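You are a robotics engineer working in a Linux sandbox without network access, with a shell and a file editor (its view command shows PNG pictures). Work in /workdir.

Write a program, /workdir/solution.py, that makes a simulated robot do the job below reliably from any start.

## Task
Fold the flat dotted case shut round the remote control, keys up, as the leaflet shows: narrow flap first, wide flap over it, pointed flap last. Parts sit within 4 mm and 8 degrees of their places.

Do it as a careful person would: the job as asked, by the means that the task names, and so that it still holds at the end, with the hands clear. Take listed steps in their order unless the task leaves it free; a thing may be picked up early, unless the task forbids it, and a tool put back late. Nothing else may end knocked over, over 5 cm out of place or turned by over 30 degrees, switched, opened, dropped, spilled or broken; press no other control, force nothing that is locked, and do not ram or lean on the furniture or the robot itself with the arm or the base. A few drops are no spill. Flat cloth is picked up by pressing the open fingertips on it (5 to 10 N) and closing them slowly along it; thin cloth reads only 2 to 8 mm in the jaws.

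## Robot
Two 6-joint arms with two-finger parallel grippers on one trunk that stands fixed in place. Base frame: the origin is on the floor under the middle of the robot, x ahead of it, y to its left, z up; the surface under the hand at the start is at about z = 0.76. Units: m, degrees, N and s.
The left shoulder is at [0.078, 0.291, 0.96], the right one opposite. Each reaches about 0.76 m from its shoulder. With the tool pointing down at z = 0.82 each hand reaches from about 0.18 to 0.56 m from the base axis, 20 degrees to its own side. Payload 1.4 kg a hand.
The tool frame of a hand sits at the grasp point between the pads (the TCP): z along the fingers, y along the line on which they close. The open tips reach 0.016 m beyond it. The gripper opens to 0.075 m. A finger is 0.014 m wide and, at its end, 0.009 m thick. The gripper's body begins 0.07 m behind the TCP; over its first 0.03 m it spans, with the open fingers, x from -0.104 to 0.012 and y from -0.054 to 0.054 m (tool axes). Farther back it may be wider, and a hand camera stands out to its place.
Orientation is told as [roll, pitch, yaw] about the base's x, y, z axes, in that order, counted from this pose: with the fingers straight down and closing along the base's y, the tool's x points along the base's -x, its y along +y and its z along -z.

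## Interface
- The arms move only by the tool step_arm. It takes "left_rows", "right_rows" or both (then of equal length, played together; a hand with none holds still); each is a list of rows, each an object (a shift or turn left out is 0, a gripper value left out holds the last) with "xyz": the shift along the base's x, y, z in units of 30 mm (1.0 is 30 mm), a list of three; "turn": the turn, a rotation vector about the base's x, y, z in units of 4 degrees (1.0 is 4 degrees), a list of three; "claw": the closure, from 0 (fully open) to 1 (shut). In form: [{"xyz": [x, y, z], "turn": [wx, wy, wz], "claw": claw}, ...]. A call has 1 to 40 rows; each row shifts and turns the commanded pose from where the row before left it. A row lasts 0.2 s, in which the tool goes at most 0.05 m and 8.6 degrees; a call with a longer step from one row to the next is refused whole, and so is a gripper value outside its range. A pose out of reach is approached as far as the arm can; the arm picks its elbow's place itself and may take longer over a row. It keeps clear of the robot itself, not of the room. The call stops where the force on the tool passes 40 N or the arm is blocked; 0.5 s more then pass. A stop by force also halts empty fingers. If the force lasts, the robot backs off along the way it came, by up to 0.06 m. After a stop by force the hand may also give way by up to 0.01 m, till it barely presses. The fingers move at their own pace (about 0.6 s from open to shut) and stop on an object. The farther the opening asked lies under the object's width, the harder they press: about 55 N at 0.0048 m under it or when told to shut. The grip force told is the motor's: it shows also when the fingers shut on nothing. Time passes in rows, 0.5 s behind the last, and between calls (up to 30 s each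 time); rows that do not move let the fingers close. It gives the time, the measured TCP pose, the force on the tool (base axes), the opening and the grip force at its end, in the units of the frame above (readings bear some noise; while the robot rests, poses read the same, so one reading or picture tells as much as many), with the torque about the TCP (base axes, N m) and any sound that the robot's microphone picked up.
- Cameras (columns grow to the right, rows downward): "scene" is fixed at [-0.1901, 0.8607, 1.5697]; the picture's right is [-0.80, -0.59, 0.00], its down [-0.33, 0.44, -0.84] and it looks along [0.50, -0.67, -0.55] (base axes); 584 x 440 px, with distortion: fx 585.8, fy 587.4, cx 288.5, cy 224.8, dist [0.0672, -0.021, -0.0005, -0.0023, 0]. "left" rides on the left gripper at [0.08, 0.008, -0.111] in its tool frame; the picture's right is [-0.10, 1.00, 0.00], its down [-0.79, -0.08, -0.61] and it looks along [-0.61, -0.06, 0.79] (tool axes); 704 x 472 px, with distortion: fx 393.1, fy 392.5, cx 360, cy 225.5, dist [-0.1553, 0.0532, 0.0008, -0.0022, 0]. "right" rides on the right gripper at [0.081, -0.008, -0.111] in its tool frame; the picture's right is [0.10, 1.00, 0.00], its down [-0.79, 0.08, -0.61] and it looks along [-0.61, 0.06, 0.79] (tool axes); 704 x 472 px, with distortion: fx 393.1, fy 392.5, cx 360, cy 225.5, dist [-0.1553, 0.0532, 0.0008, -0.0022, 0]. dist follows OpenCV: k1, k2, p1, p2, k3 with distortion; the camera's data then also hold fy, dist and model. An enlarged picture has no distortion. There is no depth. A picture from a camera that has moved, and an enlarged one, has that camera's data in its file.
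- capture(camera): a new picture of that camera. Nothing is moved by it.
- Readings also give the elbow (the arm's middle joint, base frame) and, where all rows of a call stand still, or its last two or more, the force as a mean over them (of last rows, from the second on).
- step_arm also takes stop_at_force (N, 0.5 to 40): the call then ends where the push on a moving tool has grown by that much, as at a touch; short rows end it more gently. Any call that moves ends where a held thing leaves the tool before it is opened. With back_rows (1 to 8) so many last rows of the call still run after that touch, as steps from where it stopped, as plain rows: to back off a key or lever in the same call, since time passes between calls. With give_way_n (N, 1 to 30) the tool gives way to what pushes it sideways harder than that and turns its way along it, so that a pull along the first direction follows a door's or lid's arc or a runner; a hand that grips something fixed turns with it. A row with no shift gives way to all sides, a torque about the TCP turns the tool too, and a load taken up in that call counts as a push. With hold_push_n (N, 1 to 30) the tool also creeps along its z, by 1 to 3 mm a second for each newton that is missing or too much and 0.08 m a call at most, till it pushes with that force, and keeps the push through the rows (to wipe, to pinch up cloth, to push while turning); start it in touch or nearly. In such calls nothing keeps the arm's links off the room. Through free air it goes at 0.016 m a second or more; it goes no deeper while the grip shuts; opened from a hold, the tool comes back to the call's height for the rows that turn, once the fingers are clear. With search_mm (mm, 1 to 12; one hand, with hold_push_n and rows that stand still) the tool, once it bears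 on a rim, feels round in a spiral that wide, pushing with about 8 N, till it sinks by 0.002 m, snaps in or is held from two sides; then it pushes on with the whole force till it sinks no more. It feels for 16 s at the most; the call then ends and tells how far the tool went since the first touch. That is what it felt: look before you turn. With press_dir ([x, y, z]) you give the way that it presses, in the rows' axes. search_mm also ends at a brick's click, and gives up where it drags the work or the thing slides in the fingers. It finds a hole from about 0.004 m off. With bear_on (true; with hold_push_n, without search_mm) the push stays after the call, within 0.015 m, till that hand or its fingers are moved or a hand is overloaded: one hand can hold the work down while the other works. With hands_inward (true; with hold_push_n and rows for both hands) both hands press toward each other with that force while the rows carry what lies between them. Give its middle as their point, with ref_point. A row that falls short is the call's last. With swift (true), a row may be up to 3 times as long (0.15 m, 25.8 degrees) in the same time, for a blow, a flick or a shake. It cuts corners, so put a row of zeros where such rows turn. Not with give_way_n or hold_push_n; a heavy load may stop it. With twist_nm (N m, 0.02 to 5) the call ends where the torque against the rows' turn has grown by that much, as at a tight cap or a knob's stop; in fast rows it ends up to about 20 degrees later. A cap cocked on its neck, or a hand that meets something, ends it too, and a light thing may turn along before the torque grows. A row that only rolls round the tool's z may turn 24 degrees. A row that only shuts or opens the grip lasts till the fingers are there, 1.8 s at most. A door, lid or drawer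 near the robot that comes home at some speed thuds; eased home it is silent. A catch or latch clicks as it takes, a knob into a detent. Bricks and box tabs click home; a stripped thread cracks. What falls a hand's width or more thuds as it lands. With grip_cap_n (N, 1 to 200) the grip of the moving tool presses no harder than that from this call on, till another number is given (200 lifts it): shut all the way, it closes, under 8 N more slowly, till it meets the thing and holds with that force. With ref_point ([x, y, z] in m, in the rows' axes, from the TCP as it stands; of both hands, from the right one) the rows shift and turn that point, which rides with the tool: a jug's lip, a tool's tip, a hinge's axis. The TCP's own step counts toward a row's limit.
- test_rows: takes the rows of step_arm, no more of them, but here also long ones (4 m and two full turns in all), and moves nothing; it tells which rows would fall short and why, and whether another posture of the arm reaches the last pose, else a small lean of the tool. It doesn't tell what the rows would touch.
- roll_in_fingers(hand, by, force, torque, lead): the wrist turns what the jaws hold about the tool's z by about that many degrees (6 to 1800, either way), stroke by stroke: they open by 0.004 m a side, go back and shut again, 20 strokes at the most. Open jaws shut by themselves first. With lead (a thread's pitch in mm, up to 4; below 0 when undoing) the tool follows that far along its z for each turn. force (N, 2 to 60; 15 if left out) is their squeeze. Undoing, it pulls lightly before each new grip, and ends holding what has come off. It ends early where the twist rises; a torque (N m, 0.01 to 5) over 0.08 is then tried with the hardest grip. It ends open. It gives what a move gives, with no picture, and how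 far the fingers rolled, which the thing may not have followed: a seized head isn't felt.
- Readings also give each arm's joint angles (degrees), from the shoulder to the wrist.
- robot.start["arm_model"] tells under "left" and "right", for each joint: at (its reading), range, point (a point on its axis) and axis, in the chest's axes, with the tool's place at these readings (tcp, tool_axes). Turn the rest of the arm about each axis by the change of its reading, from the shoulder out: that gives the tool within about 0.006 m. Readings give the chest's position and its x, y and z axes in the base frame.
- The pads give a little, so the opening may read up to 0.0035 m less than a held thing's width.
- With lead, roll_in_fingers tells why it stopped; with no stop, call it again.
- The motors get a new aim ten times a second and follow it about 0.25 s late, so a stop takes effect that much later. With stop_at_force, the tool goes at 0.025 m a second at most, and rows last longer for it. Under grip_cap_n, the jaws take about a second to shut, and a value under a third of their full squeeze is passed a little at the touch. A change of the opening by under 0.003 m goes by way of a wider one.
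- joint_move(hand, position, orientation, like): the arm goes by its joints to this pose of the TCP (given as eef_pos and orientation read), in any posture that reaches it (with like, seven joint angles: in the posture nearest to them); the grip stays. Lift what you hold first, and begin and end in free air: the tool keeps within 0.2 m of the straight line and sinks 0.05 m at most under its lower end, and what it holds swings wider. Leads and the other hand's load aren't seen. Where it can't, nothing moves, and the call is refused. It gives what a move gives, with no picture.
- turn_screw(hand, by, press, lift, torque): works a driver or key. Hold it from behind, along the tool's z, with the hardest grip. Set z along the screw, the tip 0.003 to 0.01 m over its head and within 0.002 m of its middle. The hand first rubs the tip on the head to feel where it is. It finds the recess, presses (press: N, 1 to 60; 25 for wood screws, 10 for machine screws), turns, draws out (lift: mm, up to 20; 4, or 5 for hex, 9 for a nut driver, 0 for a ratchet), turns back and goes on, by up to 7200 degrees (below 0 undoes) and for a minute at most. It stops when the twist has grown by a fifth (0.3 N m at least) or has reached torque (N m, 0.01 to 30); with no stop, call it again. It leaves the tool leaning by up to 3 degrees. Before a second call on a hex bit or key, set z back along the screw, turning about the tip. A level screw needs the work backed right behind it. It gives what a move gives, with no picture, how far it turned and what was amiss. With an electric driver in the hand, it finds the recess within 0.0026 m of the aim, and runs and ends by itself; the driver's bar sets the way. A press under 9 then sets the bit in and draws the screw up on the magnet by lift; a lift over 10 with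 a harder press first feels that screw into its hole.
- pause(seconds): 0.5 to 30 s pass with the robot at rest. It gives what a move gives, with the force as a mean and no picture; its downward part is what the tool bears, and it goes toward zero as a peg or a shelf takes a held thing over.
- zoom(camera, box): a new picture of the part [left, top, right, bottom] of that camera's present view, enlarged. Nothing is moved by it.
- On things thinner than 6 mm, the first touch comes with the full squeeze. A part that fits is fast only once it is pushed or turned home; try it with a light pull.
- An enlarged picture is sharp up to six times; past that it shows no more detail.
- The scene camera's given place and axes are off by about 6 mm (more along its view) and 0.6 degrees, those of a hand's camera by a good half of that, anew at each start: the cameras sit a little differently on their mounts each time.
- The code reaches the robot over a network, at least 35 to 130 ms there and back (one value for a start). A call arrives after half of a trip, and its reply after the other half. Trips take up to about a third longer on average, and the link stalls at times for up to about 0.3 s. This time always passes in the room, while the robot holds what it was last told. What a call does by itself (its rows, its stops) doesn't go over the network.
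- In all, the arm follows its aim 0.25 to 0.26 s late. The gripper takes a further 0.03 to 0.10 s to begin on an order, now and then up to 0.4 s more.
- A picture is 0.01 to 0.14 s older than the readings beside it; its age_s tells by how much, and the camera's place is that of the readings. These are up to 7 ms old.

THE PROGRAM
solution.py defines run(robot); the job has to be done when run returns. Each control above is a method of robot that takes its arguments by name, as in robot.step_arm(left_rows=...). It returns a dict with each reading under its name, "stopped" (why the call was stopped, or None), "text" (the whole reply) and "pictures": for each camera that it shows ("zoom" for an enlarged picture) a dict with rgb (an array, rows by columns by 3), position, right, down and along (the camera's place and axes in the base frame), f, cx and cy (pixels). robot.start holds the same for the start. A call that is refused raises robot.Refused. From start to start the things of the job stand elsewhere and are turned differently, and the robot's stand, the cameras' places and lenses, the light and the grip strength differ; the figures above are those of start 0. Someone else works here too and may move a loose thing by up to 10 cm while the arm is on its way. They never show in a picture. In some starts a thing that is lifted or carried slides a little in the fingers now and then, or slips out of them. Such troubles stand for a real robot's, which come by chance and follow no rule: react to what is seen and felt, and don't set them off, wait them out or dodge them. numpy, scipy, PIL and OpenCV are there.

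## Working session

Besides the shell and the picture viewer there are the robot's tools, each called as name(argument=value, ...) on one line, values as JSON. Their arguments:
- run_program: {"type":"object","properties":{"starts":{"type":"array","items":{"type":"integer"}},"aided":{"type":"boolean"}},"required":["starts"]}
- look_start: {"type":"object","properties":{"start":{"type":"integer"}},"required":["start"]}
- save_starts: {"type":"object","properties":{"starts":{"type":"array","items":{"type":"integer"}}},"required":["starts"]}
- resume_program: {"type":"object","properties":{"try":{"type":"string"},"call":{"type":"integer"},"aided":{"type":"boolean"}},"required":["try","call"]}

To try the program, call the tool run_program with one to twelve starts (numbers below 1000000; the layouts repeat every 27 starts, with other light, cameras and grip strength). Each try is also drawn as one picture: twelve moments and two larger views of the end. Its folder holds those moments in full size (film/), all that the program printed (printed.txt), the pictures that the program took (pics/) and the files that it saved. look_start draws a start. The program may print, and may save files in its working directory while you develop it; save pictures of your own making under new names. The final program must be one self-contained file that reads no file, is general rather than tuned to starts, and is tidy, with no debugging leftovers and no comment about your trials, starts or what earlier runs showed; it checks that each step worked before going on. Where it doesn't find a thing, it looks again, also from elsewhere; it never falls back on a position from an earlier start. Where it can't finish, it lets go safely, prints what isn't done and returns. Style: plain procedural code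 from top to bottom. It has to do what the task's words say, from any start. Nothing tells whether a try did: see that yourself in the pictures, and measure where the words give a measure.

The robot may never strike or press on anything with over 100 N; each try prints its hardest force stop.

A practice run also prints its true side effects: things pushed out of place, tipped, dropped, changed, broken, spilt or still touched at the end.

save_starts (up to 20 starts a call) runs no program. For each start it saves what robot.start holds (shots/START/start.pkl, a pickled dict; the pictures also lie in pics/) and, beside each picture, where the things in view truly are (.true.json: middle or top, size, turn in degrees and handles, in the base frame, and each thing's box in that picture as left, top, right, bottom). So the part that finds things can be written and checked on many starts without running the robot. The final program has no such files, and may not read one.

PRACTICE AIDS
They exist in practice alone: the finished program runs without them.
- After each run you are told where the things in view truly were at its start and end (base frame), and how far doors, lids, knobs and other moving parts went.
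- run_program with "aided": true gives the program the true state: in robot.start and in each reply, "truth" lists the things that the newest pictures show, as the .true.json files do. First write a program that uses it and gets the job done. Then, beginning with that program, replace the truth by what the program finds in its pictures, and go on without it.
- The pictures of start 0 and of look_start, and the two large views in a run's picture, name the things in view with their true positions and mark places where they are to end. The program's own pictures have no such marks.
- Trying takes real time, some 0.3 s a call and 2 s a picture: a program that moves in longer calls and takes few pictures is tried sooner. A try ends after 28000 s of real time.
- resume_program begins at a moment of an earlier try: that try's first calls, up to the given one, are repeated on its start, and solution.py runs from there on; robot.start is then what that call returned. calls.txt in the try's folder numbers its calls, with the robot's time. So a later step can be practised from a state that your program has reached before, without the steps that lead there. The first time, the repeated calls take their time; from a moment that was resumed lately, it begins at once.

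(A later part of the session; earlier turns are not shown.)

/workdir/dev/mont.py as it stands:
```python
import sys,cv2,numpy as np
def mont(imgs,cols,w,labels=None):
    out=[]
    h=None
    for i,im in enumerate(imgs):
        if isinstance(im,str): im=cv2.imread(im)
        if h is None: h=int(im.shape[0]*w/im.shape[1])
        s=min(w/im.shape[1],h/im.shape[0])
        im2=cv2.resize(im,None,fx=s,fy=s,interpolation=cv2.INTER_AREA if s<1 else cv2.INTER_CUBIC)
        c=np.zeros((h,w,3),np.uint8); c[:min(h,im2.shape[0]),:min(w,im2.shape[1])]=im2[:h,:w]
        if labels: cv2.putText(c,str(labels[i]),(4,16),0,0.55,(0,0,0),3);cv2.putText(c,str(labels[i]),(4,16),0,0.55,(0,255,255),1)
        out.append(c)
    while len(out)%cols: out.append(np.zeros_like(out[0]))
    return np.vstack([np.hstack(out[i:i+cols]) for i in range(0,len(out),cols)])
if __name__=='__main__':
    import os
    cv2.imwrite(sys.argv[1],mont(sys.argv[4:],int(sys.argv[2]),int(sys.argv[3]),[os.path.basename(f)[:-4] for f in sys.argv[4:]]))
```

View /workdir/pics/a.png

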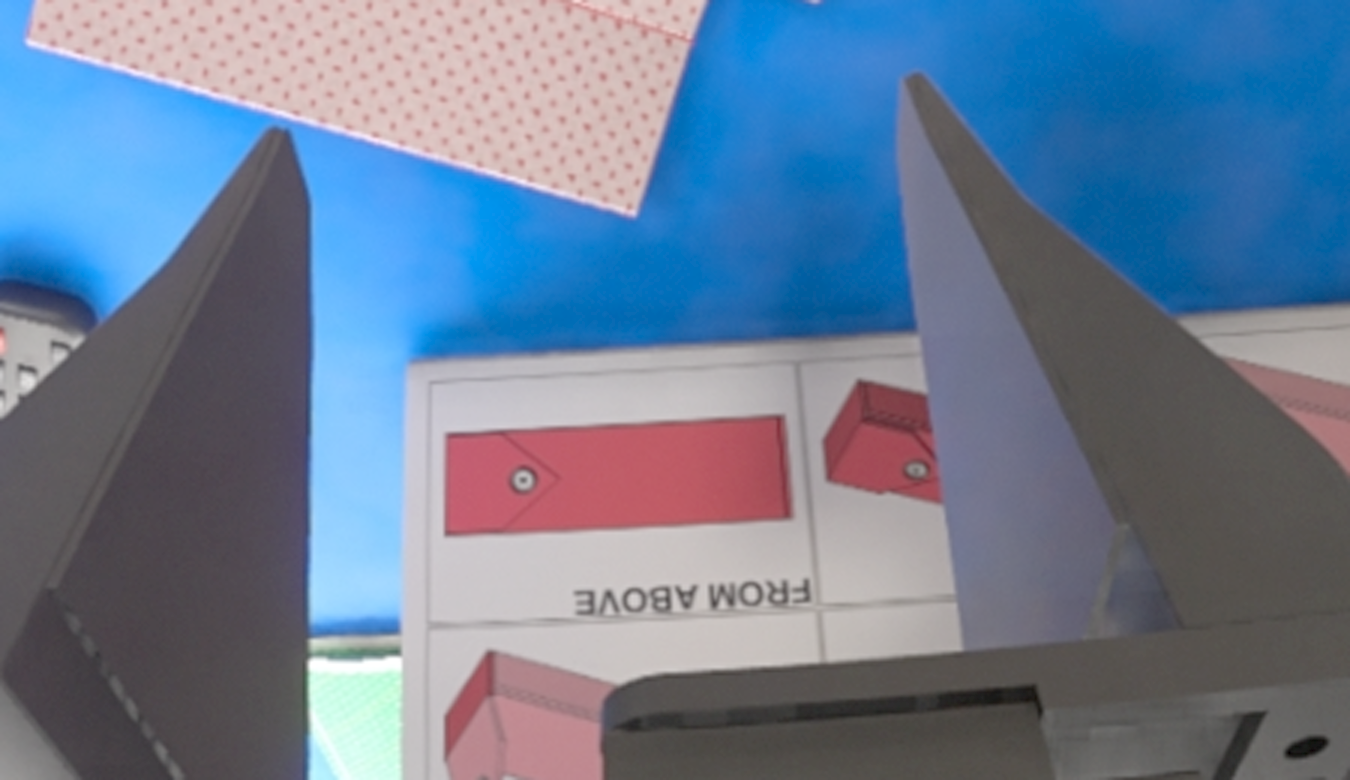

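```bash
cd /workdir && ls -la . dev runs && cat dev/lib.py
```

```text
.:
total 36
drwxr-xr-x  7 agent agent 4096 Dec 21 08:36 .
drwxr-xr-x 22 root  root  4096 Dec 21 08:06 ..
drwxr-xr-x  3 agent agent 4096 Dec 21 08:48 dev
drwxr-xr-x  2 agent agent 4096 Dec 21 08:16 pics
drwxr-xr-x 14 agent agent 4096 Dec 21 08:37 runs
drwxr-xr-x 42 agent agent 4096 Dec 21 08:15 shots
-rw-r--r--  1 agent agent  845 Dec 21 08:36 solution.py
drwxr-xr-x  3 agent agent 4096 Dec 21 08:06 start0

dev:
total 144
drwxr-xr-x 3 agent agent  4096 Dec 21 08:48 .
drwxr-xr-x 7 agent agent  4096 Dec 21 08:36 ..
drwxr-xr-x 2 agent agent  4096 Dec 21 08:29 __pycache__
-rw-r--r-- 1 agent agent  1322 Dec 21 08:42 data.py
-rw-r--r-- 1 agent agent 73992 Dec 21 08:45 fits.pkl
-rw-r--r-- 1 agent agent  7177 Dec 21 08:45 lib.py
-rw-r--r-- 1 agent agent   920 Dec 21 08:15 mont.py
-rw-r--r-- 1 agent agent   671 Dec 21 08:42 t1.py
-rw-r--r-- 1 agent agent  2680 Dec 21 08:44 t2.py
-rw-r--r-- 1 agent agent  1447 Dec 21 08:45 t3.py
-rw-r--r-- 1 agent agent   698 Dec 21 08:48 t4.py
-rw-r--r-- 1 agent agent   969 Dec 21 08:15 table.py
-rw-r--r-- 1 agent agent   990 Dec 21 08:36 top.py
-rw-r--r-- 1 agent agent 13057 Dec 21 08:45 vis.py

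runs:
total 56
drwxr-xr-x 14 agent agent 4096 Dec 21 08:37 .
drwxr-xr-x  7 agent agent 4096 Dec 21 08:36 ..
drwxr-xr-x  3 agent agent 4096 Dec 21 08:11 002_start1
drwxr-xr-x  4 agent agent 4096 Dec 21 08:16 004_start1
drwxr-xr-x  4 agent agent 4096 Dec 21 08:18 005_start4
drwxr-xr-x  4 agent agent 4096 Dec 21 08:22 006_start25
drwxr-xr-x  4 agent agent 4096 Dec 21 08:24 007_start4
drwxr-xr-x  4 agent agent 4096 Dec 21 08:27 008_start4
drwxr-xr-x  4 agent agent 4096 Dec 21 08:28 009_start18
drwxr-xr-x  4 agent agent 4096 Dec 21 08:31 010_start18
drwxr-xr-x  4 agent agent 4096 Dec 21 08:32 011_start5
drwxr-xr-x  4 agent agent 4096 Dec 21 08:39 012_start16
drwxr-xr-x  4 agent agent 4096 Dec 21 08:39 012_start20
drwxr-xr-x  4 agent agent 4096 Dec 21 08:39 012_start44
import numpy as np, cv2, pickle, os, json
from scipy.spatial.transform import Rotation as Rot
np.set_printoptions(precision=4,suppress=True,linewidth=200)
R0=np.diag([-1.,1,-1])
def rv(v): return Rot.from_rotvec(v).as_matrix()
def rz(d): return rv([0,0,np.radians(d)])
def ry(d): return rv([0,np.radians(d),0])
def rx(d): return rv([np.radians(d),0,0])
def ori2R(o): return Rot.from_euler('xyz',o,degrees=True).as_matrix()@R0
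def R2ori(R): return Rot.from_matrix(R@R0.T).as_euler('xyz',degrees=True)
def unit(v): v=np.asarray(v,float); return v/np.linalg.norm(v)
def wrap(a): return (a+180)%360-180
LO=np.array([-148,-88,2,-88,2,-118.]);HI=np.array([173,118,175,88,178,118.])
def ik(hand,p,R):
    s=1 if hand=='left' else -1
    W=p-0.1663*R[:,2]-0.044*R[:,0]-np.array([0.06,0.3*s,0.96])
    az=np.arctan2(W[1],W[0]); e=np.array([np.cos(az),np.sin(az),0]); n=np.array([-e[1],e[0],0])
    z=R[:,2]; pit=np.arctan2(z@e,z[2])%(2*np.pi)
    r=W@e-0.02-0.074*np.sin(pit); h=W[2]-0.074*np.cos(pit)
    a,b=0.264,0.25224; D=np.hypot(r,h)
    c=(D*D-a*a-b*b)/(2*a*b)
    if abs(c)>1: return None
    el=np.arccos(c); q2=np.arctan2(r,h)-np.arctan2(b*np.sin(el),a+b*c); q4=el+np.radians(13.76)
    q5=pit-q2-q4
    q6=np.pi/2+s*np.arcsin(z@n)
    k=np.cos(pit)*e-np.sin(pit)*np.array([0,0,1.])
    q7=-s*np.arctan2(np.cross(k,R[:,0])@z,k@R[:,0])
    return np.degrees([-s*az,q2,q4,q5,q6,q7])
def margin(hand,p,R):
    q=ik(hand,p,R)
    if q is None: return -99
    lo=LO.copy(); lo[2]=14
    return min((q-lo).min(),(HI-q).min())
class Bot:
    def __init__(s,robot,cmd=None):
        s.r=robot; s.last=robot.start; s.f=open('log.txt','w'); s.n=0; s.truth={}
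        if 'scene' not in robot.start.get('pictures',{}): s.upd(robot.pause(seconds=0.5)); s.scene=s.cap('scene')
        s.cmd={h:s.meas(h) for h in('left','right')}
        s.upd(robot.start)
    def log(s,*a): print(*a,file=s.f,flush=True)
    def upd(s,r):
        if 'left_eef_pos' in r: s.last=r
        for t in r.get('truth',[]): s.truth[t['name']]=t
        return r
    def meas(s,h): return np.array(s.last[h+'_eef_pos']),ori2R(s.last[h+'_orientation'])
    def rows(s,h,way,step=0.03,turn=7,n=None):
        out=[];p,R=s.cmd[h]
        for w in way:
            p2=p if w[0] is None else np.asarray(w[0],float);R2=R if w[1] is None else w[1]
            v=np.degrees(Rot.from_matrix(R2@R.T).as_rotvec())
            k=n or max(1,int(np.ceil(max(np.linalg.norm(p2-p)/step,np.linalg.norm(v)/turn))))
            for i in range(k):
                row={'xyz':((p2-p)/k/0.03).tolist(),'turn':(v/k/4).tolist()}
                if len(w)>2 and w[2] is not None: row['claw']=float(w[2])
                out.append(row)
            p,R=p2,R2
        s.cmd[h]=(p,R);return out
    def go(s,h,p=None,R=None,claw=None,step=0.03,turn=7,way=None,n=None,**kw):
        rows=s.rows(h,way or [(p,R,claw)],step,turn,n)
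        for i in range(0,len(rows),40):
            r=s.upd(s.r.step_arm(**{h+'_rows':rows[i:i+40]},**kw)); s.n+=1
            ex=[l for l in r['text'].split('\n') if not l.startswith(('time_s','left_','right_','chest')) and 'joints allow' not in l]
            if ex: s.log('  !',ex)
            if getattr(s,'verbose',0): s.log(s.state(h),s.last[h+'_joint angles'] if s.verbose>1 else '')
            if 'out of reach' in r['text']: raise SystemExit
            if r['stopped']:
                s.cmd[h]=s.meas(h); break
        return r
    def cap(s,c):
        r=s.upd(s.r.capture(camera=c)); s.n+=1; p=r['pictures'][c]; s.keep(c,p); return p
    def zoom(s,c,box):
        r=s.upd(s.r.zoom(camera=c,box=[int(b) for b in box])); s.n+=1; p=r['pictures']['zoom']; s.keep(c+'z',p); return p
    def keep(s,c,p):
        pickle.dump(dict(cam=c,pic=p,last={k:v for k,v in s.last.items() if k not in('pictures','truth')},truth=dict(s.truth)),open(f'p{s.n:03d}_{c}.pkl','wb'))
    def shot(s,P,w=0.15):
        c=s.r.start.get('pictures',{}).get('scene') or s.scene
        u=proj(c,np.array([P]))[0]; d=w*c['f']/np.linalg.norm(P-c['position'])
        return s.zoom('scene',[max(0,u[0]-d),max(0,u[1]-d*.75),min(584,u[0]+d),min(440,u[1]+d*.75)])
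    def case(s):
        t=s.truth['red dotted remote case']; c=np.array(t['centre']); a=np.array(s.truth['remote case wide side']['pivot'])-c
        y=np.degrees(np.arctan2(a[1],a[0]))-90
        y=t['yaw']+(180 if abs(wrap(y-t['yaw']))>90 else 0)
        return c*[1,1,0]+[0,0,0.76],wrap(y)
    def state(s,h=None):
        g=lambda n:s.truth.get('remote case '+n,{}).get('now')
        t=s.truth['red dotted remote case'];r=s.truth.get('remote control',{})
        o=f"#{s.n} N {g('narrow side')} {g('narrow flap')} W {g('wide side')} {g('wide flap')} H {g('head end')} {g('pointed flap')} S {g('short end')} c {mm(t['centre'])} {t['yaw']:.0f} t{t['tilt']} r {mm(r.get('centre',[0]))} {r.get('yaw',0):.0f} t{r.get('tilt')}"
        if h: o+=f" | {mm(s.last[h+'_eef_pos'])} F {mm(s.last[h+'_force'],1)} w {s.last[h+'_grip_width']*1000:.0f}"
        return o
def camR(c): return np.array([c['right'],c['down'],c['along']]).T
def proj(c,P):
    X=(np.asarray(P)-c['position'])@camR(c); x=X[:,0]/X[:,2];y=X[:,1]/X[:,2]
    if 'dist' in c:
        k1,k2,p1,p2,k3=c['dist'];r=x*x+y*y;g=1+k1*r+k2*r*r+k3*r**3
        x,y=x*g+2*p1*x*y+p2*(r+2*x*x),y*g+p1*(r+2*y*y)+2*p2*x*y
    return np.c_[c['f']*x+c['cx'],c.get('fy',c['f'])*y+c['cy']]

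def mm(v,k=1000): return ','.join(f'{x*k:.0f}' for x in v)

def best_tilt(hand,poses,tilts=range(0,60,5),need=8):
    for t in tilts:
        if min(margin(hand,p,rz(y)@ry(-t)@R0) for p,y in poses)>need: return t
def put_remote(b):
    rem=b.truth['remote control']; P=np.array(rem['centre']); P[2]=0.778
    C,cy=b.case(); Q=C+[0,0,0.023]
    opts=[(best_tilt('right',[(P,y),(Q,y2),(P+[0,0,.07],y),(Q+[0,0,.1],y2)],need=12),y,y2) for y in(wrap(rem['yaw']-90),wrap(rem['yaw']+90)) for y2 in (cy,wrap(cy+180))]
    t,y,y2=min(o for o in opts if o[0] is not None); b.log(t,y,y2)
    R=rz(y)@ry(-t)@R0
    b.go('right',P+[0,0,0.07],R); b.go('right',P,step=0.015)
    b.go('right',claw=1,n=6,grip_cap_n=20); b.go('right',P+[0,0,0.07],step=0.015)
    R=rz(y2)@ry(-t)@R0
    b.go('right',Q+[0,0,0.07],R); b.go('right',Q+[0,0,0.012],step=0.015)
    for i in range(3):
        e=C-np.array(b.truth['remote control']['centre']); e[2]=0; Q=Q+e
        R=rz(wrap(2*(cy+90-b.truth['remote control']['yaw']))/2)@R
        b.go('right',Q+[0,0,0.012-0.006*i],R)
    b.go('right',Q+[0,0,-0.003],step=0.005)
    b.go('right',claw=0.25,n=3); b.go('right',Q+[0,0,0.1],step=0.015)
    b.go('right',[0.28,-0.3,0.95],R0); b.log(b.state('right'))

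def fk(hand,q,full=False):
    s=1 if hand=='left' else -1
    P=np.array([[0.06,0.3*s,0.919],[0.08,0.3*s,0.96],[0.08,0.3*s,1.224],[0.02,0.3*s,1.469],[0.02,0.3*s,1.543],[0.02,0.3*s,1.543]])
    A=np.array([[0,0,-s],[0,1,0],[0,1,0],[0,1,0],[-s,0,0],[0,1,0.]])
    A[5]=[0,1,0]
    t=np.array([0.064,0.1337*s,1.543]); T=np.array([[1,0,0],[0,0,-s],[0,s,0.]])
    R=np.eye(3); o=np.zeros(3); Pw=[];Aw=[]
    for j in range(6):
        Pw.append(R@P[j]+o); Aw.append(R@A[j])
        r=rv(A[j]*np.radians(q[j])); o=R@(P[j]-r@P[j])+o; R=R@r
    return (R@t+o,R@T,np.array(Pw),np.array(Aw)) if full else (R@t+o,R@T)
```

```bash
cd /workdir && cat dev/vis.py && cat dev/data.py && cat dev/table.py && cat solution.py
```

```text
import numpy as np, cv2
from scipy.spatial import ConvexHull
from scipy.spatial.transform import Rotation
from lib import unit, rv as spin, rz, rx, ry, ori2R, proj as project, camR as cam_axes

TABLE, PINK, RED, BLACK, HIDDEN = range(5)
SHADE = np.array([[10, 80, 190], [215, 180, 175], [165, 35, 45], [45, 45, 45], [0, 0, 0.]])
CONTRAST = np.zeros((5, 5, 3))
for a, b, w in [(TABLE, PINK, (1, 0, -1)), (TABLE, RED, (1, 0, -1)), (TABLE, BLACK, (1, 0, -1)),
                (PINK, RED, (1, -1.25, 0)), (BLACK, PINK, (1, 0, 0)), (BLACK, RED, (1, -1, 0))]:
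    CONTRAST[a, b], CONTRAST[b, a] = w, -np.array(w)

DIM = dict(t=0.0014, ns=0.0234, nf=0.044, ws=0.0273, wf=0.0548, se=0.0283, he=0.0313, pf=0.062, sh=0.030,
           hs=0.0908, hf=0.0908, hse=0.0287, hhe=0.0287, hpf=0.027, cr=0.0014)
MID = 0.0017

def solid(rings, spacing=0.008):
    rings = np.array(rings, float)
    planes = np.unique(ConvexHull(rings.reshape(-1, 3)).equations.round(6), axis=0)
    points, ways = [], []
    for ring in rings:
        for p, q in zip(ring, np.roll(ring, -1, 0)):
            n = max(1, int(round(np.linalg.norm(q - p) / spacing)))
            points += [p + (q - p) * (i + 0.5) / n for i in range(n)]
            ways += [(q - p) / n] * n
    return dict(planes=planes, points=np.array(points), ways=np.array(ways), rings=rings)

def panel(outline, D):
    return solid([[(x, y, z) for x, y in outline] for z in (-D['t'], D['t'])])

def remote_ring(inset, z):
    r = 0.013 - inset
    return [(sx * (0.0875 - 0.013) + r * np.cos(a), sy * (0.023 - 0.013) + r * np.sin(a), z)
            for k, (sx, sy) in enumerate([(1, 1), (-1, 1), (-1, -1), (1, -1)])
            for a in np.radians(90 * k + np.array([0, 30, 60, 90]))]

def build(D):
    global SOLIDS, HINGES
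    box = lambda l, h: panel([(0, -h), (l, -h), (l, h), (0, h)], D)
    SOLIDS = [panel([(-0.093, -0.027), (0.093, -0.027), (0.093, 0.027), (-0.093, 0.027)], D),
              box(D['ns'], D['hs']), box(D['nf'], D['hf']), box(D['ws'], D['hs']), box(D['wf'], D['hf']),
              box(D['se'], D['hse']), box(D['he'], D['hhe']),
              panel([(0, -D['hpf']), (D['sh'], -D['hpf']), (D['pf'], 0), (D['sh'], D['hpf']), (0, D['hpf'])], D),
              solid([remote_ring(0.003, 0), remote_ring(0, 0.004), remote_ring(0, 0.011), remote_ring(0.003, 0.015)])]
    HINGES = [(0, -90, 0.027), (1, 0, D['ns']), (0, 90, 0.027), (3, 0, D['ws']), (0, 180, 0.093), (0, 0, 0.093), (6, 0, D['he'])]
build(DIM)

def frames(x):
    """x: place(3), roll, pitch, yaw, 7 crease angles, remote place(3), roll, pitch, yaw in the case's frame."""
    R = rz(x[5]) @ ry(x[4]) @ rx(x[3])
    out = [(R, x[:3] + R[:, 2] * MID)]
    for (parent, turn, reach), angle in zip(HINGES, x[6:13]):
        Rp, o = out[parent]
        Rp = Rp @ rz(turn)
        out.append((Rp @ ry(-angle), o + Rp[:, 0] * reach))
    out.append((R @ rz(x[18]) @ ry(x[17]) @ rx(x[16]), x[:3] + R @ x[13:16]))
    return out

def cast(eye, rays, poses, parts):
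    kind, depth = np.full(len(rays), TABLE), np.full(len(rays), 9.0)
    for i in parts:
        R, o = poses[i]
        planes = SOLIDS[i]['planes']
        slope = rays @ R @ planes[:, :3].T
        t = -(planes[:, :3] @ ((eye - o) @ R) + planes[:, 3]) / np.where(slope == 0, 1e-9, slope)
        enter = np.where(slope < 0, t, -9)
        face, near = enter.argmax(1), enter.max(1)
        hit = (near < np.where(slope >= 0, t, 9).min(1)) & (near < depth) & (near > 0)
        kind[hit] = BLACK if i == 8 else np.where(planes[face[hit], 2] > 0.9, PINK, RED)
        depth[hit] = near[hit]
    return kind, depth

FINGER = [[(0.007, 0, 0.016), (-0.008, 0, 0.016), (0.007, 0.004, 0.016), (-0.008, 0.004, 0.016),
           (0.009, 0, -0.016), (-0.019, 0, -0.016), (0.009, 0.009, -0.016), (-0.019, 0.009, -0.016)],
          [(0.009, 0, -0.016), (-0.019, 0, -0.016), (0.009, 0.009, -0.016), (-0.019, 0.009, -0.016),
           (0.009, 0, -0.066), (-0.045, 0, -0.05), (-0.085, 0, -0.066), (0.009, 0.028, -0.066), (-0.085, 0.028, -0.066)]]

def gripper_mask(pic, p, R, width, grow=9):
    mask = np.zeros(pic['rgb'].shape[:2], np.uint8)
    hulls = [np.array(part) * [1, s, 1] + [0, s * width / 2, 0] for part in FINGER for s in (1, -1)]
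    hulls.append(np.array([(x, y, z) for x in (0.012, -0.1) for y in (-0.055, 0.055) for z in (-0.06, -0.085)]))
    for hull in hulls:
        cv2.fillConvexPoly(mask, cv2.convexHull(project(pic, p + hull @ R.T).astype(np.int32)), 1)
    return cv2.dilate(mask, np.ones((2 * grow + 1,) * 2, np.uint8))

def edge_samples(pic, x, parts):
    poses, eye = frames(x), pic['position']
    owner, local, way, ridge = [], [], [], []
    for i in parts:
        s = SOLIDS[i]
        pts, ways, crease = s['points'], s['ways'], np.zeros(len(s['points']), bool)
        if 1 <= i <= 7:
            at_hinge = pts[:, 0] == 0
            crease = at_hinge & (pts[:, 2] > 0)
            pts = pts.copy()
            pts[crease, 0] = DIM['cr'] * np.tan(np.radians(x[5 + i]) / 2)
            pts[crease, 2] = DIM['cr']
        owner += [i] * len(pts); local.append(pts); way.append(ways); ridge.append(crease)
    owner, local, way, ridge = np.array(owner), np.vstack(local), np.vstack(way), np.concatenate(ridge)
    P = place(poses, owner, local)
    T = place(poses, owner, local + way) - P
    dist = np.linalg.norm(P - eye, axis=1)
    ray = (P - eye) / dist[:, None]
    side = np.cross(ray, T)
    side /= np.linalg.norm(side, axis=1)[:, None] * pic['f']
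    kind, depth = cast(eye, np.vstack([ray + side * k for k in (-3.5, -0.6, 0.6, 3.5)]), poses, parts)
    A, a, b, B = kind.reshape(4, -1)
    seen = depth.reshape(4, -1)[1:3].min(0) > dist - 0.003
    W = CONTRAST[A, B]
    step = ~ridge & (((SHADE[b] - SHADE[a]) * W).sum(1) > 0.5 * ((SHADE[B] - SHADE[A]) * W).sum(1)) & W.any(1)
    ridge &= (A == PINK) & (B == PINK)
    W[ridge] = CONTRAST[PINK, RED]
    uv, along = project(pic, P), project(pic, P + T / 2) - project(pic, P - T / 2)
    length = np.linalg.norm(along, axis=1) + 1e-9
    normal = along[:, ::-1] * [-1, 1] / length[:, None]
    normal *= np.sign(((project(pic, P + side * dist[:, None]) - uv) * normal).sum(1))[:, None]
    h, w = pic['rgb'].shape[:2]
    keep = seen & (step | ridge) & (ray @ pic['along'] > 0.55) & (uv > 4).all(1) & (uv < [w - 5, h - 5]).all(1)
    if 'mask' in pic:
        keep[keep] = pic['mask'][uv[keep, 1].astype(int), uv[keep, 0].astype(int)] == 0
    return dict(owner=owner[keep], local=local[keep], uv=uv[keep], along=along[keep], normal=normal[keep],
                W=W[keep], ridge=ridge[keep])

def place(poses, owner, local):
    R, o = np.array([p[0] for p in poses]), np.array([p[1] for p in poses])
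    return np.einsum('nij,nj->ni', R[owner], local) + o[owner]

def find_edges(pic, s, reach):
    if 'smooth' not in pic:
        pic['smooth'] = cv2.GaussianBlur(pic['rgb'].astype(np.float32), (0, 0), 0.7)
    offs = np.arange(-reach - 3, reach + 4)
    grid = (s['uv'][:, None, None] + offs[None, :, None, None] * s['normal'][:, None, None]
            + np.linspace(-0.5, 0.5, 9)[None, None, :, None] * s['along'][:, None, None]).astype(np.float32)
    flat = grid.reshape(len(grid), -1, 2)
    rgb = cv2.remap(pic['smooth'], flat[..., 0], flat[..., 1], cv2.INTER_LINEAR, borderMode=cv2.BORDER_REPLICATE).reshape(*grid.shape[:3], 3)
    value = (rgb * s['W'][:, None, None]).sum(3)
    level = rgb.max(3).mean(2)
    level = np.maximum(level[:, :-6], level[:, 6:]) + 15
    rise = np.median(value[:, 4:-2] - value[:, 2:-4], axis=2)
    peak = np.sort(value[:, 3:-3] - (value[:, :-6] + value[:, 6:]) / 2, axis=2)[:, :, 2]
    score = np.where(s['ridge'][:, None], peak, rise)
    if 'mask' in pic:
        hidden = cv2.remap(pic['mask'], grid[:, 3:-3, 4, 0].copy(), grid[:, 3:-3, 4, 1].copy(), cv2.INTER_NEAREST)
        score = np.where(hidden > 0, 0, score)
    k = (score / level * np.exp(-0.5 * (offs[3:-3] / reach) ** 2))[:, 1:-1].argmax(1) + 1
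    n = np.arange(len(k))
    lo, top, hi = score[n, k - 1], score[n, k], score[n, k + 1]
    shift = offs[3:-3][k] + np.clip((hi - lo) / (2 * (2 * top - lo - hi) + 1e-6), -0.5, 0.5)
    good = (top / level[n, k] > 0.045) & (top >= lo) & (top >= hi)
    return shift, good

STEP = np.array([1e-4] * 3 + [0.05] * 10 + [1e-4] * 3 + [0.05] * 3)

def fit(pic, x0, sigma, parts, reaches=(24, 16, 10, 6, 4, 3), start=None):
    x = (x0 if start is None else start).copy()
    free = np.flatnonzero(sigma > 0)
    for reach in reaches:
        s = edge_samples(pic, x, parts)
        if len(s['uv']) < 8:
            return x0.copy(), sigma.copy(), 0.0, None
        shift, good = find_edges(pic, s, reach)
        across = lambda x: ((project(pic, place(frames(x), s['owner'], s['local'])) - s['uv']) * s['normal']).sum(1)
        J = np.array([across(x + STEP * (np.arange(19) == j)) / STEP[j] * sigma[j] for j in free]).T
        prior, d = (x - x0)[free] / sigma[free], np.zeros(len(free))
        for scale in np.array([1, 0.5, 0.3, 0.2, 0.2]) * (reach + 1):
            w = good / (1 + ((shift - J @ d) / scale) ** 2) ** 2 / (0.8 + 0.15 * reach) ** 2
            H = J.T @ (J * w[:, None]) + np.eye(len(free))
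            d = np.linalg.solve(H, J.T @ (w * shift) - prior)
        x[free] += d * sigma[free]
    left = sigma.copy()
    left[free] *= np.sqrt(np.diag(np.linalg.inv(H)))
    s['res'], s['good'], s['shift'] = shift - J @ d, good, shift
    s['in'] = good & (abs(s['res']) < 1.5)
    return x, left, s['in'].mean(), s

def draw(pic, s, k=1):
    im = cv2.resize(pic['rgb'][:, :, ::-1].copy(), None, fx=k, fy=k, interpolation=cv2.INTER_CUBIC)
    if 'mask' in pic:
        cv2.drawContours(im, [c * k for c in cv2.findContours(pic['mask'], 0, 1)[0]], -1, (255, 0, 255), 1)
    if s:
        for u, g in zip(s['uv'], s['in']):
            cv2.circle(im, tuple(((u + 0.5) * k - 0.5).round().astype(int)), 2, (0, 255, 0) if g else (0, 255, 255), -1)
    return im

def soft(v):
    return 0.5 + 0.5 * np.tanh(v)

def colour_maps(pic):
    if 'blue' not in pic:
        r, g, b = cv2.GaussianBlur(pic['rgb'].astype(np.float32), (0, 0), 1.2).transpose(2, 0, 1)
        pic['blue'] = soft(((b - r) / (b + r + 20) - 0.25) / 0.12)
        pic['rosy'] = soft(((r - g) / (r + g + 40) - 0.03) / 0.02) * soft((r - b) / (r + b + 40) / 0.03 + 0.5)
    return pic['blue'], pic['rosy']

def sweep(pic, layers, centre, radius, yaws, cell):
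    """Score a set of marks (picture map, points) at every place round centre, for every yaw."""
    n = int(radius / cell) + 1
    pad = int(max(np.linalg.norm(pts[:, :2], axis=1).max() for _, pts in layers) / cell) + 2
    axis = np.arange(-n - pad, n + pad + 1) * cell
    X, Y = np.meshgrid(axis + centre[0], axis + centre[1], indexing='ij')
    total = np.zeros((len(yaws), 2 * n + 1, 2 * n + 1), np.float32)
    for image, pts in layers:
        image = image * (pic['mask'] == 0) if 'mask' in pic else image
        levels = np.round(pts[:, 2] / 0.005).astype(int)
        for level in set(levels):
            P = np.c_[X.ravel(), Y.ravel(), np.full(X.size, centre[2] + level * 0.005)]
            ray = P - pic['position']
            uv = project(pic, P).clip(-9, 2000).astype(np.float32)
            uv[ray @ pic['along'] < 0.55 * np.linalg.norm(ray, axis=1)] = -9
            flat = cv2.remap(image.astype(np.float32), uv.reshape(*X.shape, 2), None, cv2.INTER_LINEAR) / len(pts)
            for k, yaw in enumerate(yaws):
                for i, j in np.round(pts[levels == level] @ rz(yaw).T / cell).astype(int)[:, :2] + pad:
                    total[k] += flat[i:i + 2 * n + 1, j:j + 2 * n + 1]
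    found = []
    for _ in range(4):
        k, i, j = np.unravel_index(total.argmax(), total.shape)
        found.append((float(total[k, i, j]), centre + np.array([i - n, j - n, 0]) * cell, yaws[k]))
        m = int(0.02 / cell)
        total[abs((np.asarray(yaws) - yaws[k] + 180) % 360 - 180) < 25, max(0, i - m):i + m + 1, max(0, j - m):j + m + 1] = -9
    return found

def case_marks(x):
    """Points just inside and just outside the case's outline, in its own frame."""
    y = x.copy()
    y[:6] = 0
    poses = frames(y)
    inner, outer = [], []
    for i in range(8):
        s = SOLIDS[i]
        half = len(s['points']) // 2
        pts, ways = s['points'][:half] * [1, 1, 0], s['ways'][:half]
        out = ways[:, [1, 0, 2]] * [1, -1, 0] / np.linalg.norm(ways, axis=1)[:, None]
        inner.append(place(poses, np.full(half, i), pts - out * 0.006))
        outer.append(place(poses, np.full(half, i), pts + out * 0.007))
    inner, outer = np.vstack(inner), np.vstack(outer)
    free = np.ones(len(outer), bool)
    for shift in ([0.004, 0.004, 0], [-0.004, 0.004, 0], [0.004, -0.004, 0], [-0.004, -0.004, 0]):
        eye = np.array([0, 0, 3.0])
        free &= cast(eye, outer + shift - eye, poses, range(8))[0] == TABLE
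    return inner[::2], outer[free]

def search_case(pic, x, radius, yaws, cell=0.004):
    blue, rosy = colour_maps(pic)
    inner, outer = case_marks(x)
    return sweep(pic, [(rosy - blue, inner), (blue - rosy, outer)], x[:3], radius, yaws, cell)
import sys; sys.path.insert(0,'/workdir/dev')
from lib import *; import vis, glob
from mont import mont
NAMES=['narrow side','narrow flap','wide side','wide flap','short end','head end','pointed flap']
def true_x(tr):
    t=tr['red dotted remote case']; c=np.array(t['centre']); y=t['yaw']
    ys=[];
    for n,o in(('narrow flap',-90),('wide flap',90),('pointed flap',0),('head end',0),('short end',180),('narrow side',-90),('wide side',90)):
        if 'remote case '+n in tr:
            a=np.array(tr['remote case '+n]['pivot'])-c; ys.append((np.degrees(np.arctan2(a[1],a[0]))-o,np.linalg.norm(a)))
    ys.sort(key=lambda e:-e[1])
    if ys and abs(wrap(ys[0][0]-y))>90: y=wrap(y+180)
    x=np.zeros(19); x[:3]=c[0],c[1],0.76; x[5]=y
    x[6:13]=[tr.get('remote case '+n,{}).get('now',13.5) for n in NAMES]
    if 'remote control' in tr:
        r=tr['remote control']; x[13:16]=(np.array(r['centre'])-[0,0,0.0085]-x[:3])@rz(y); x[18]=wrap(r['yaw']+90-y)
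    return x
def load(f):
    d=pickle.load(open(f,'rb')); h=d['cam']; pic=d['pic']
    if h in('left','right'):
        d['p']=np.array(d['last'][h+'_eef_pos']); d['R']=ori2R(d['last'][h+'_orientation']); d['q']=np.array(d['last'][h+'_joint angles'])[[0,1,3,4,5,6]]
        pic['mask']=vis.gripper_mask(pic,d['p'],d['R'],d['last'][h+'_grip_width'])
    return d
import json,pickle,numpy as np,glob,sys
def truth(s):
    d={}
    for c in ['scene','left','right']:
        for t in json.load(open(f'/workdir/shots/{s}/pics/000_{c}.true.json'))['things']:
            d.setdefault(t['name'],t)
    return d
if __name__=='__main__':
  for s in range(40):
    d=truth(s); st=pickle.load(open(f'shots/{s}/start.pkl','rb'))
    cn=[k for k in d if k.endswith('remote case')]
    c=d[cn[0]] if cn else None
    r=d.get('remote control'); l=d.get('leaflet')
    def ang(n):
        if n not in d or c is None: return None
        v=np.array(d[n]['centre'])-c['centre']; return round(np.degrees(np.arctan2(v[1],v[0])))
    print(s,cn[0][:-12] if cn else None,c and (c['centre'],c['size']),'head',ang('remote case head end'),'wide',ang('remote case wide side'),'| R',r and (r['centre'][:2],r['size'],r['yaw']),'| L',l and (l['centre'][:2],l['yaw']),'|',st['left_eef_pos'],st['right_eef_pos'],np.round(st['pictures']['scene']['position'],2))
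import sys; sys.path.insert(0,'/workdir/dev')
from lib import *
def run(robot):
    b=Bot(robot); rng=np.random.default_rng(1)
    C,cy=b.case()
    b.go('left',[0.25,0.42,1.0]); b.go('right',[0.25,-0.42,1.0]); b.cap('scene'); b.shot(C,0.2)
    for h,s in(('left',1),('right',-1)):
        k=0
        while k<14:
            az=np.degrees(np.arctan2(C[1]-0.3*s,C[0]-0.06))
            R=rz(az+rng.uniform(-70,70))@rx(rng.uniform(-20,20))@ry(rng.uniform(-25,10))@R0
            d=rng.uniform(0.2,0.33)
            look=unit(R@[-0.42,0,0.9]); P=C+[rng.uniform(-.03,.03),rng.uniform(-.03,.03),0]-d*look-R@[0.08,0,-0.111]
            cam=P+R@[0.08,0,-0.111]
            if margin(h,P,R)<12 or cam[0]<0.23 or P[0]>0.43: continue
            k+=1
            b.go(h,P,R,claw=k%2,step=0.04); b.go(h,n=1); b.cap(h)
        b.go(h,[0.25,0.42*s,1.0],R0)
```

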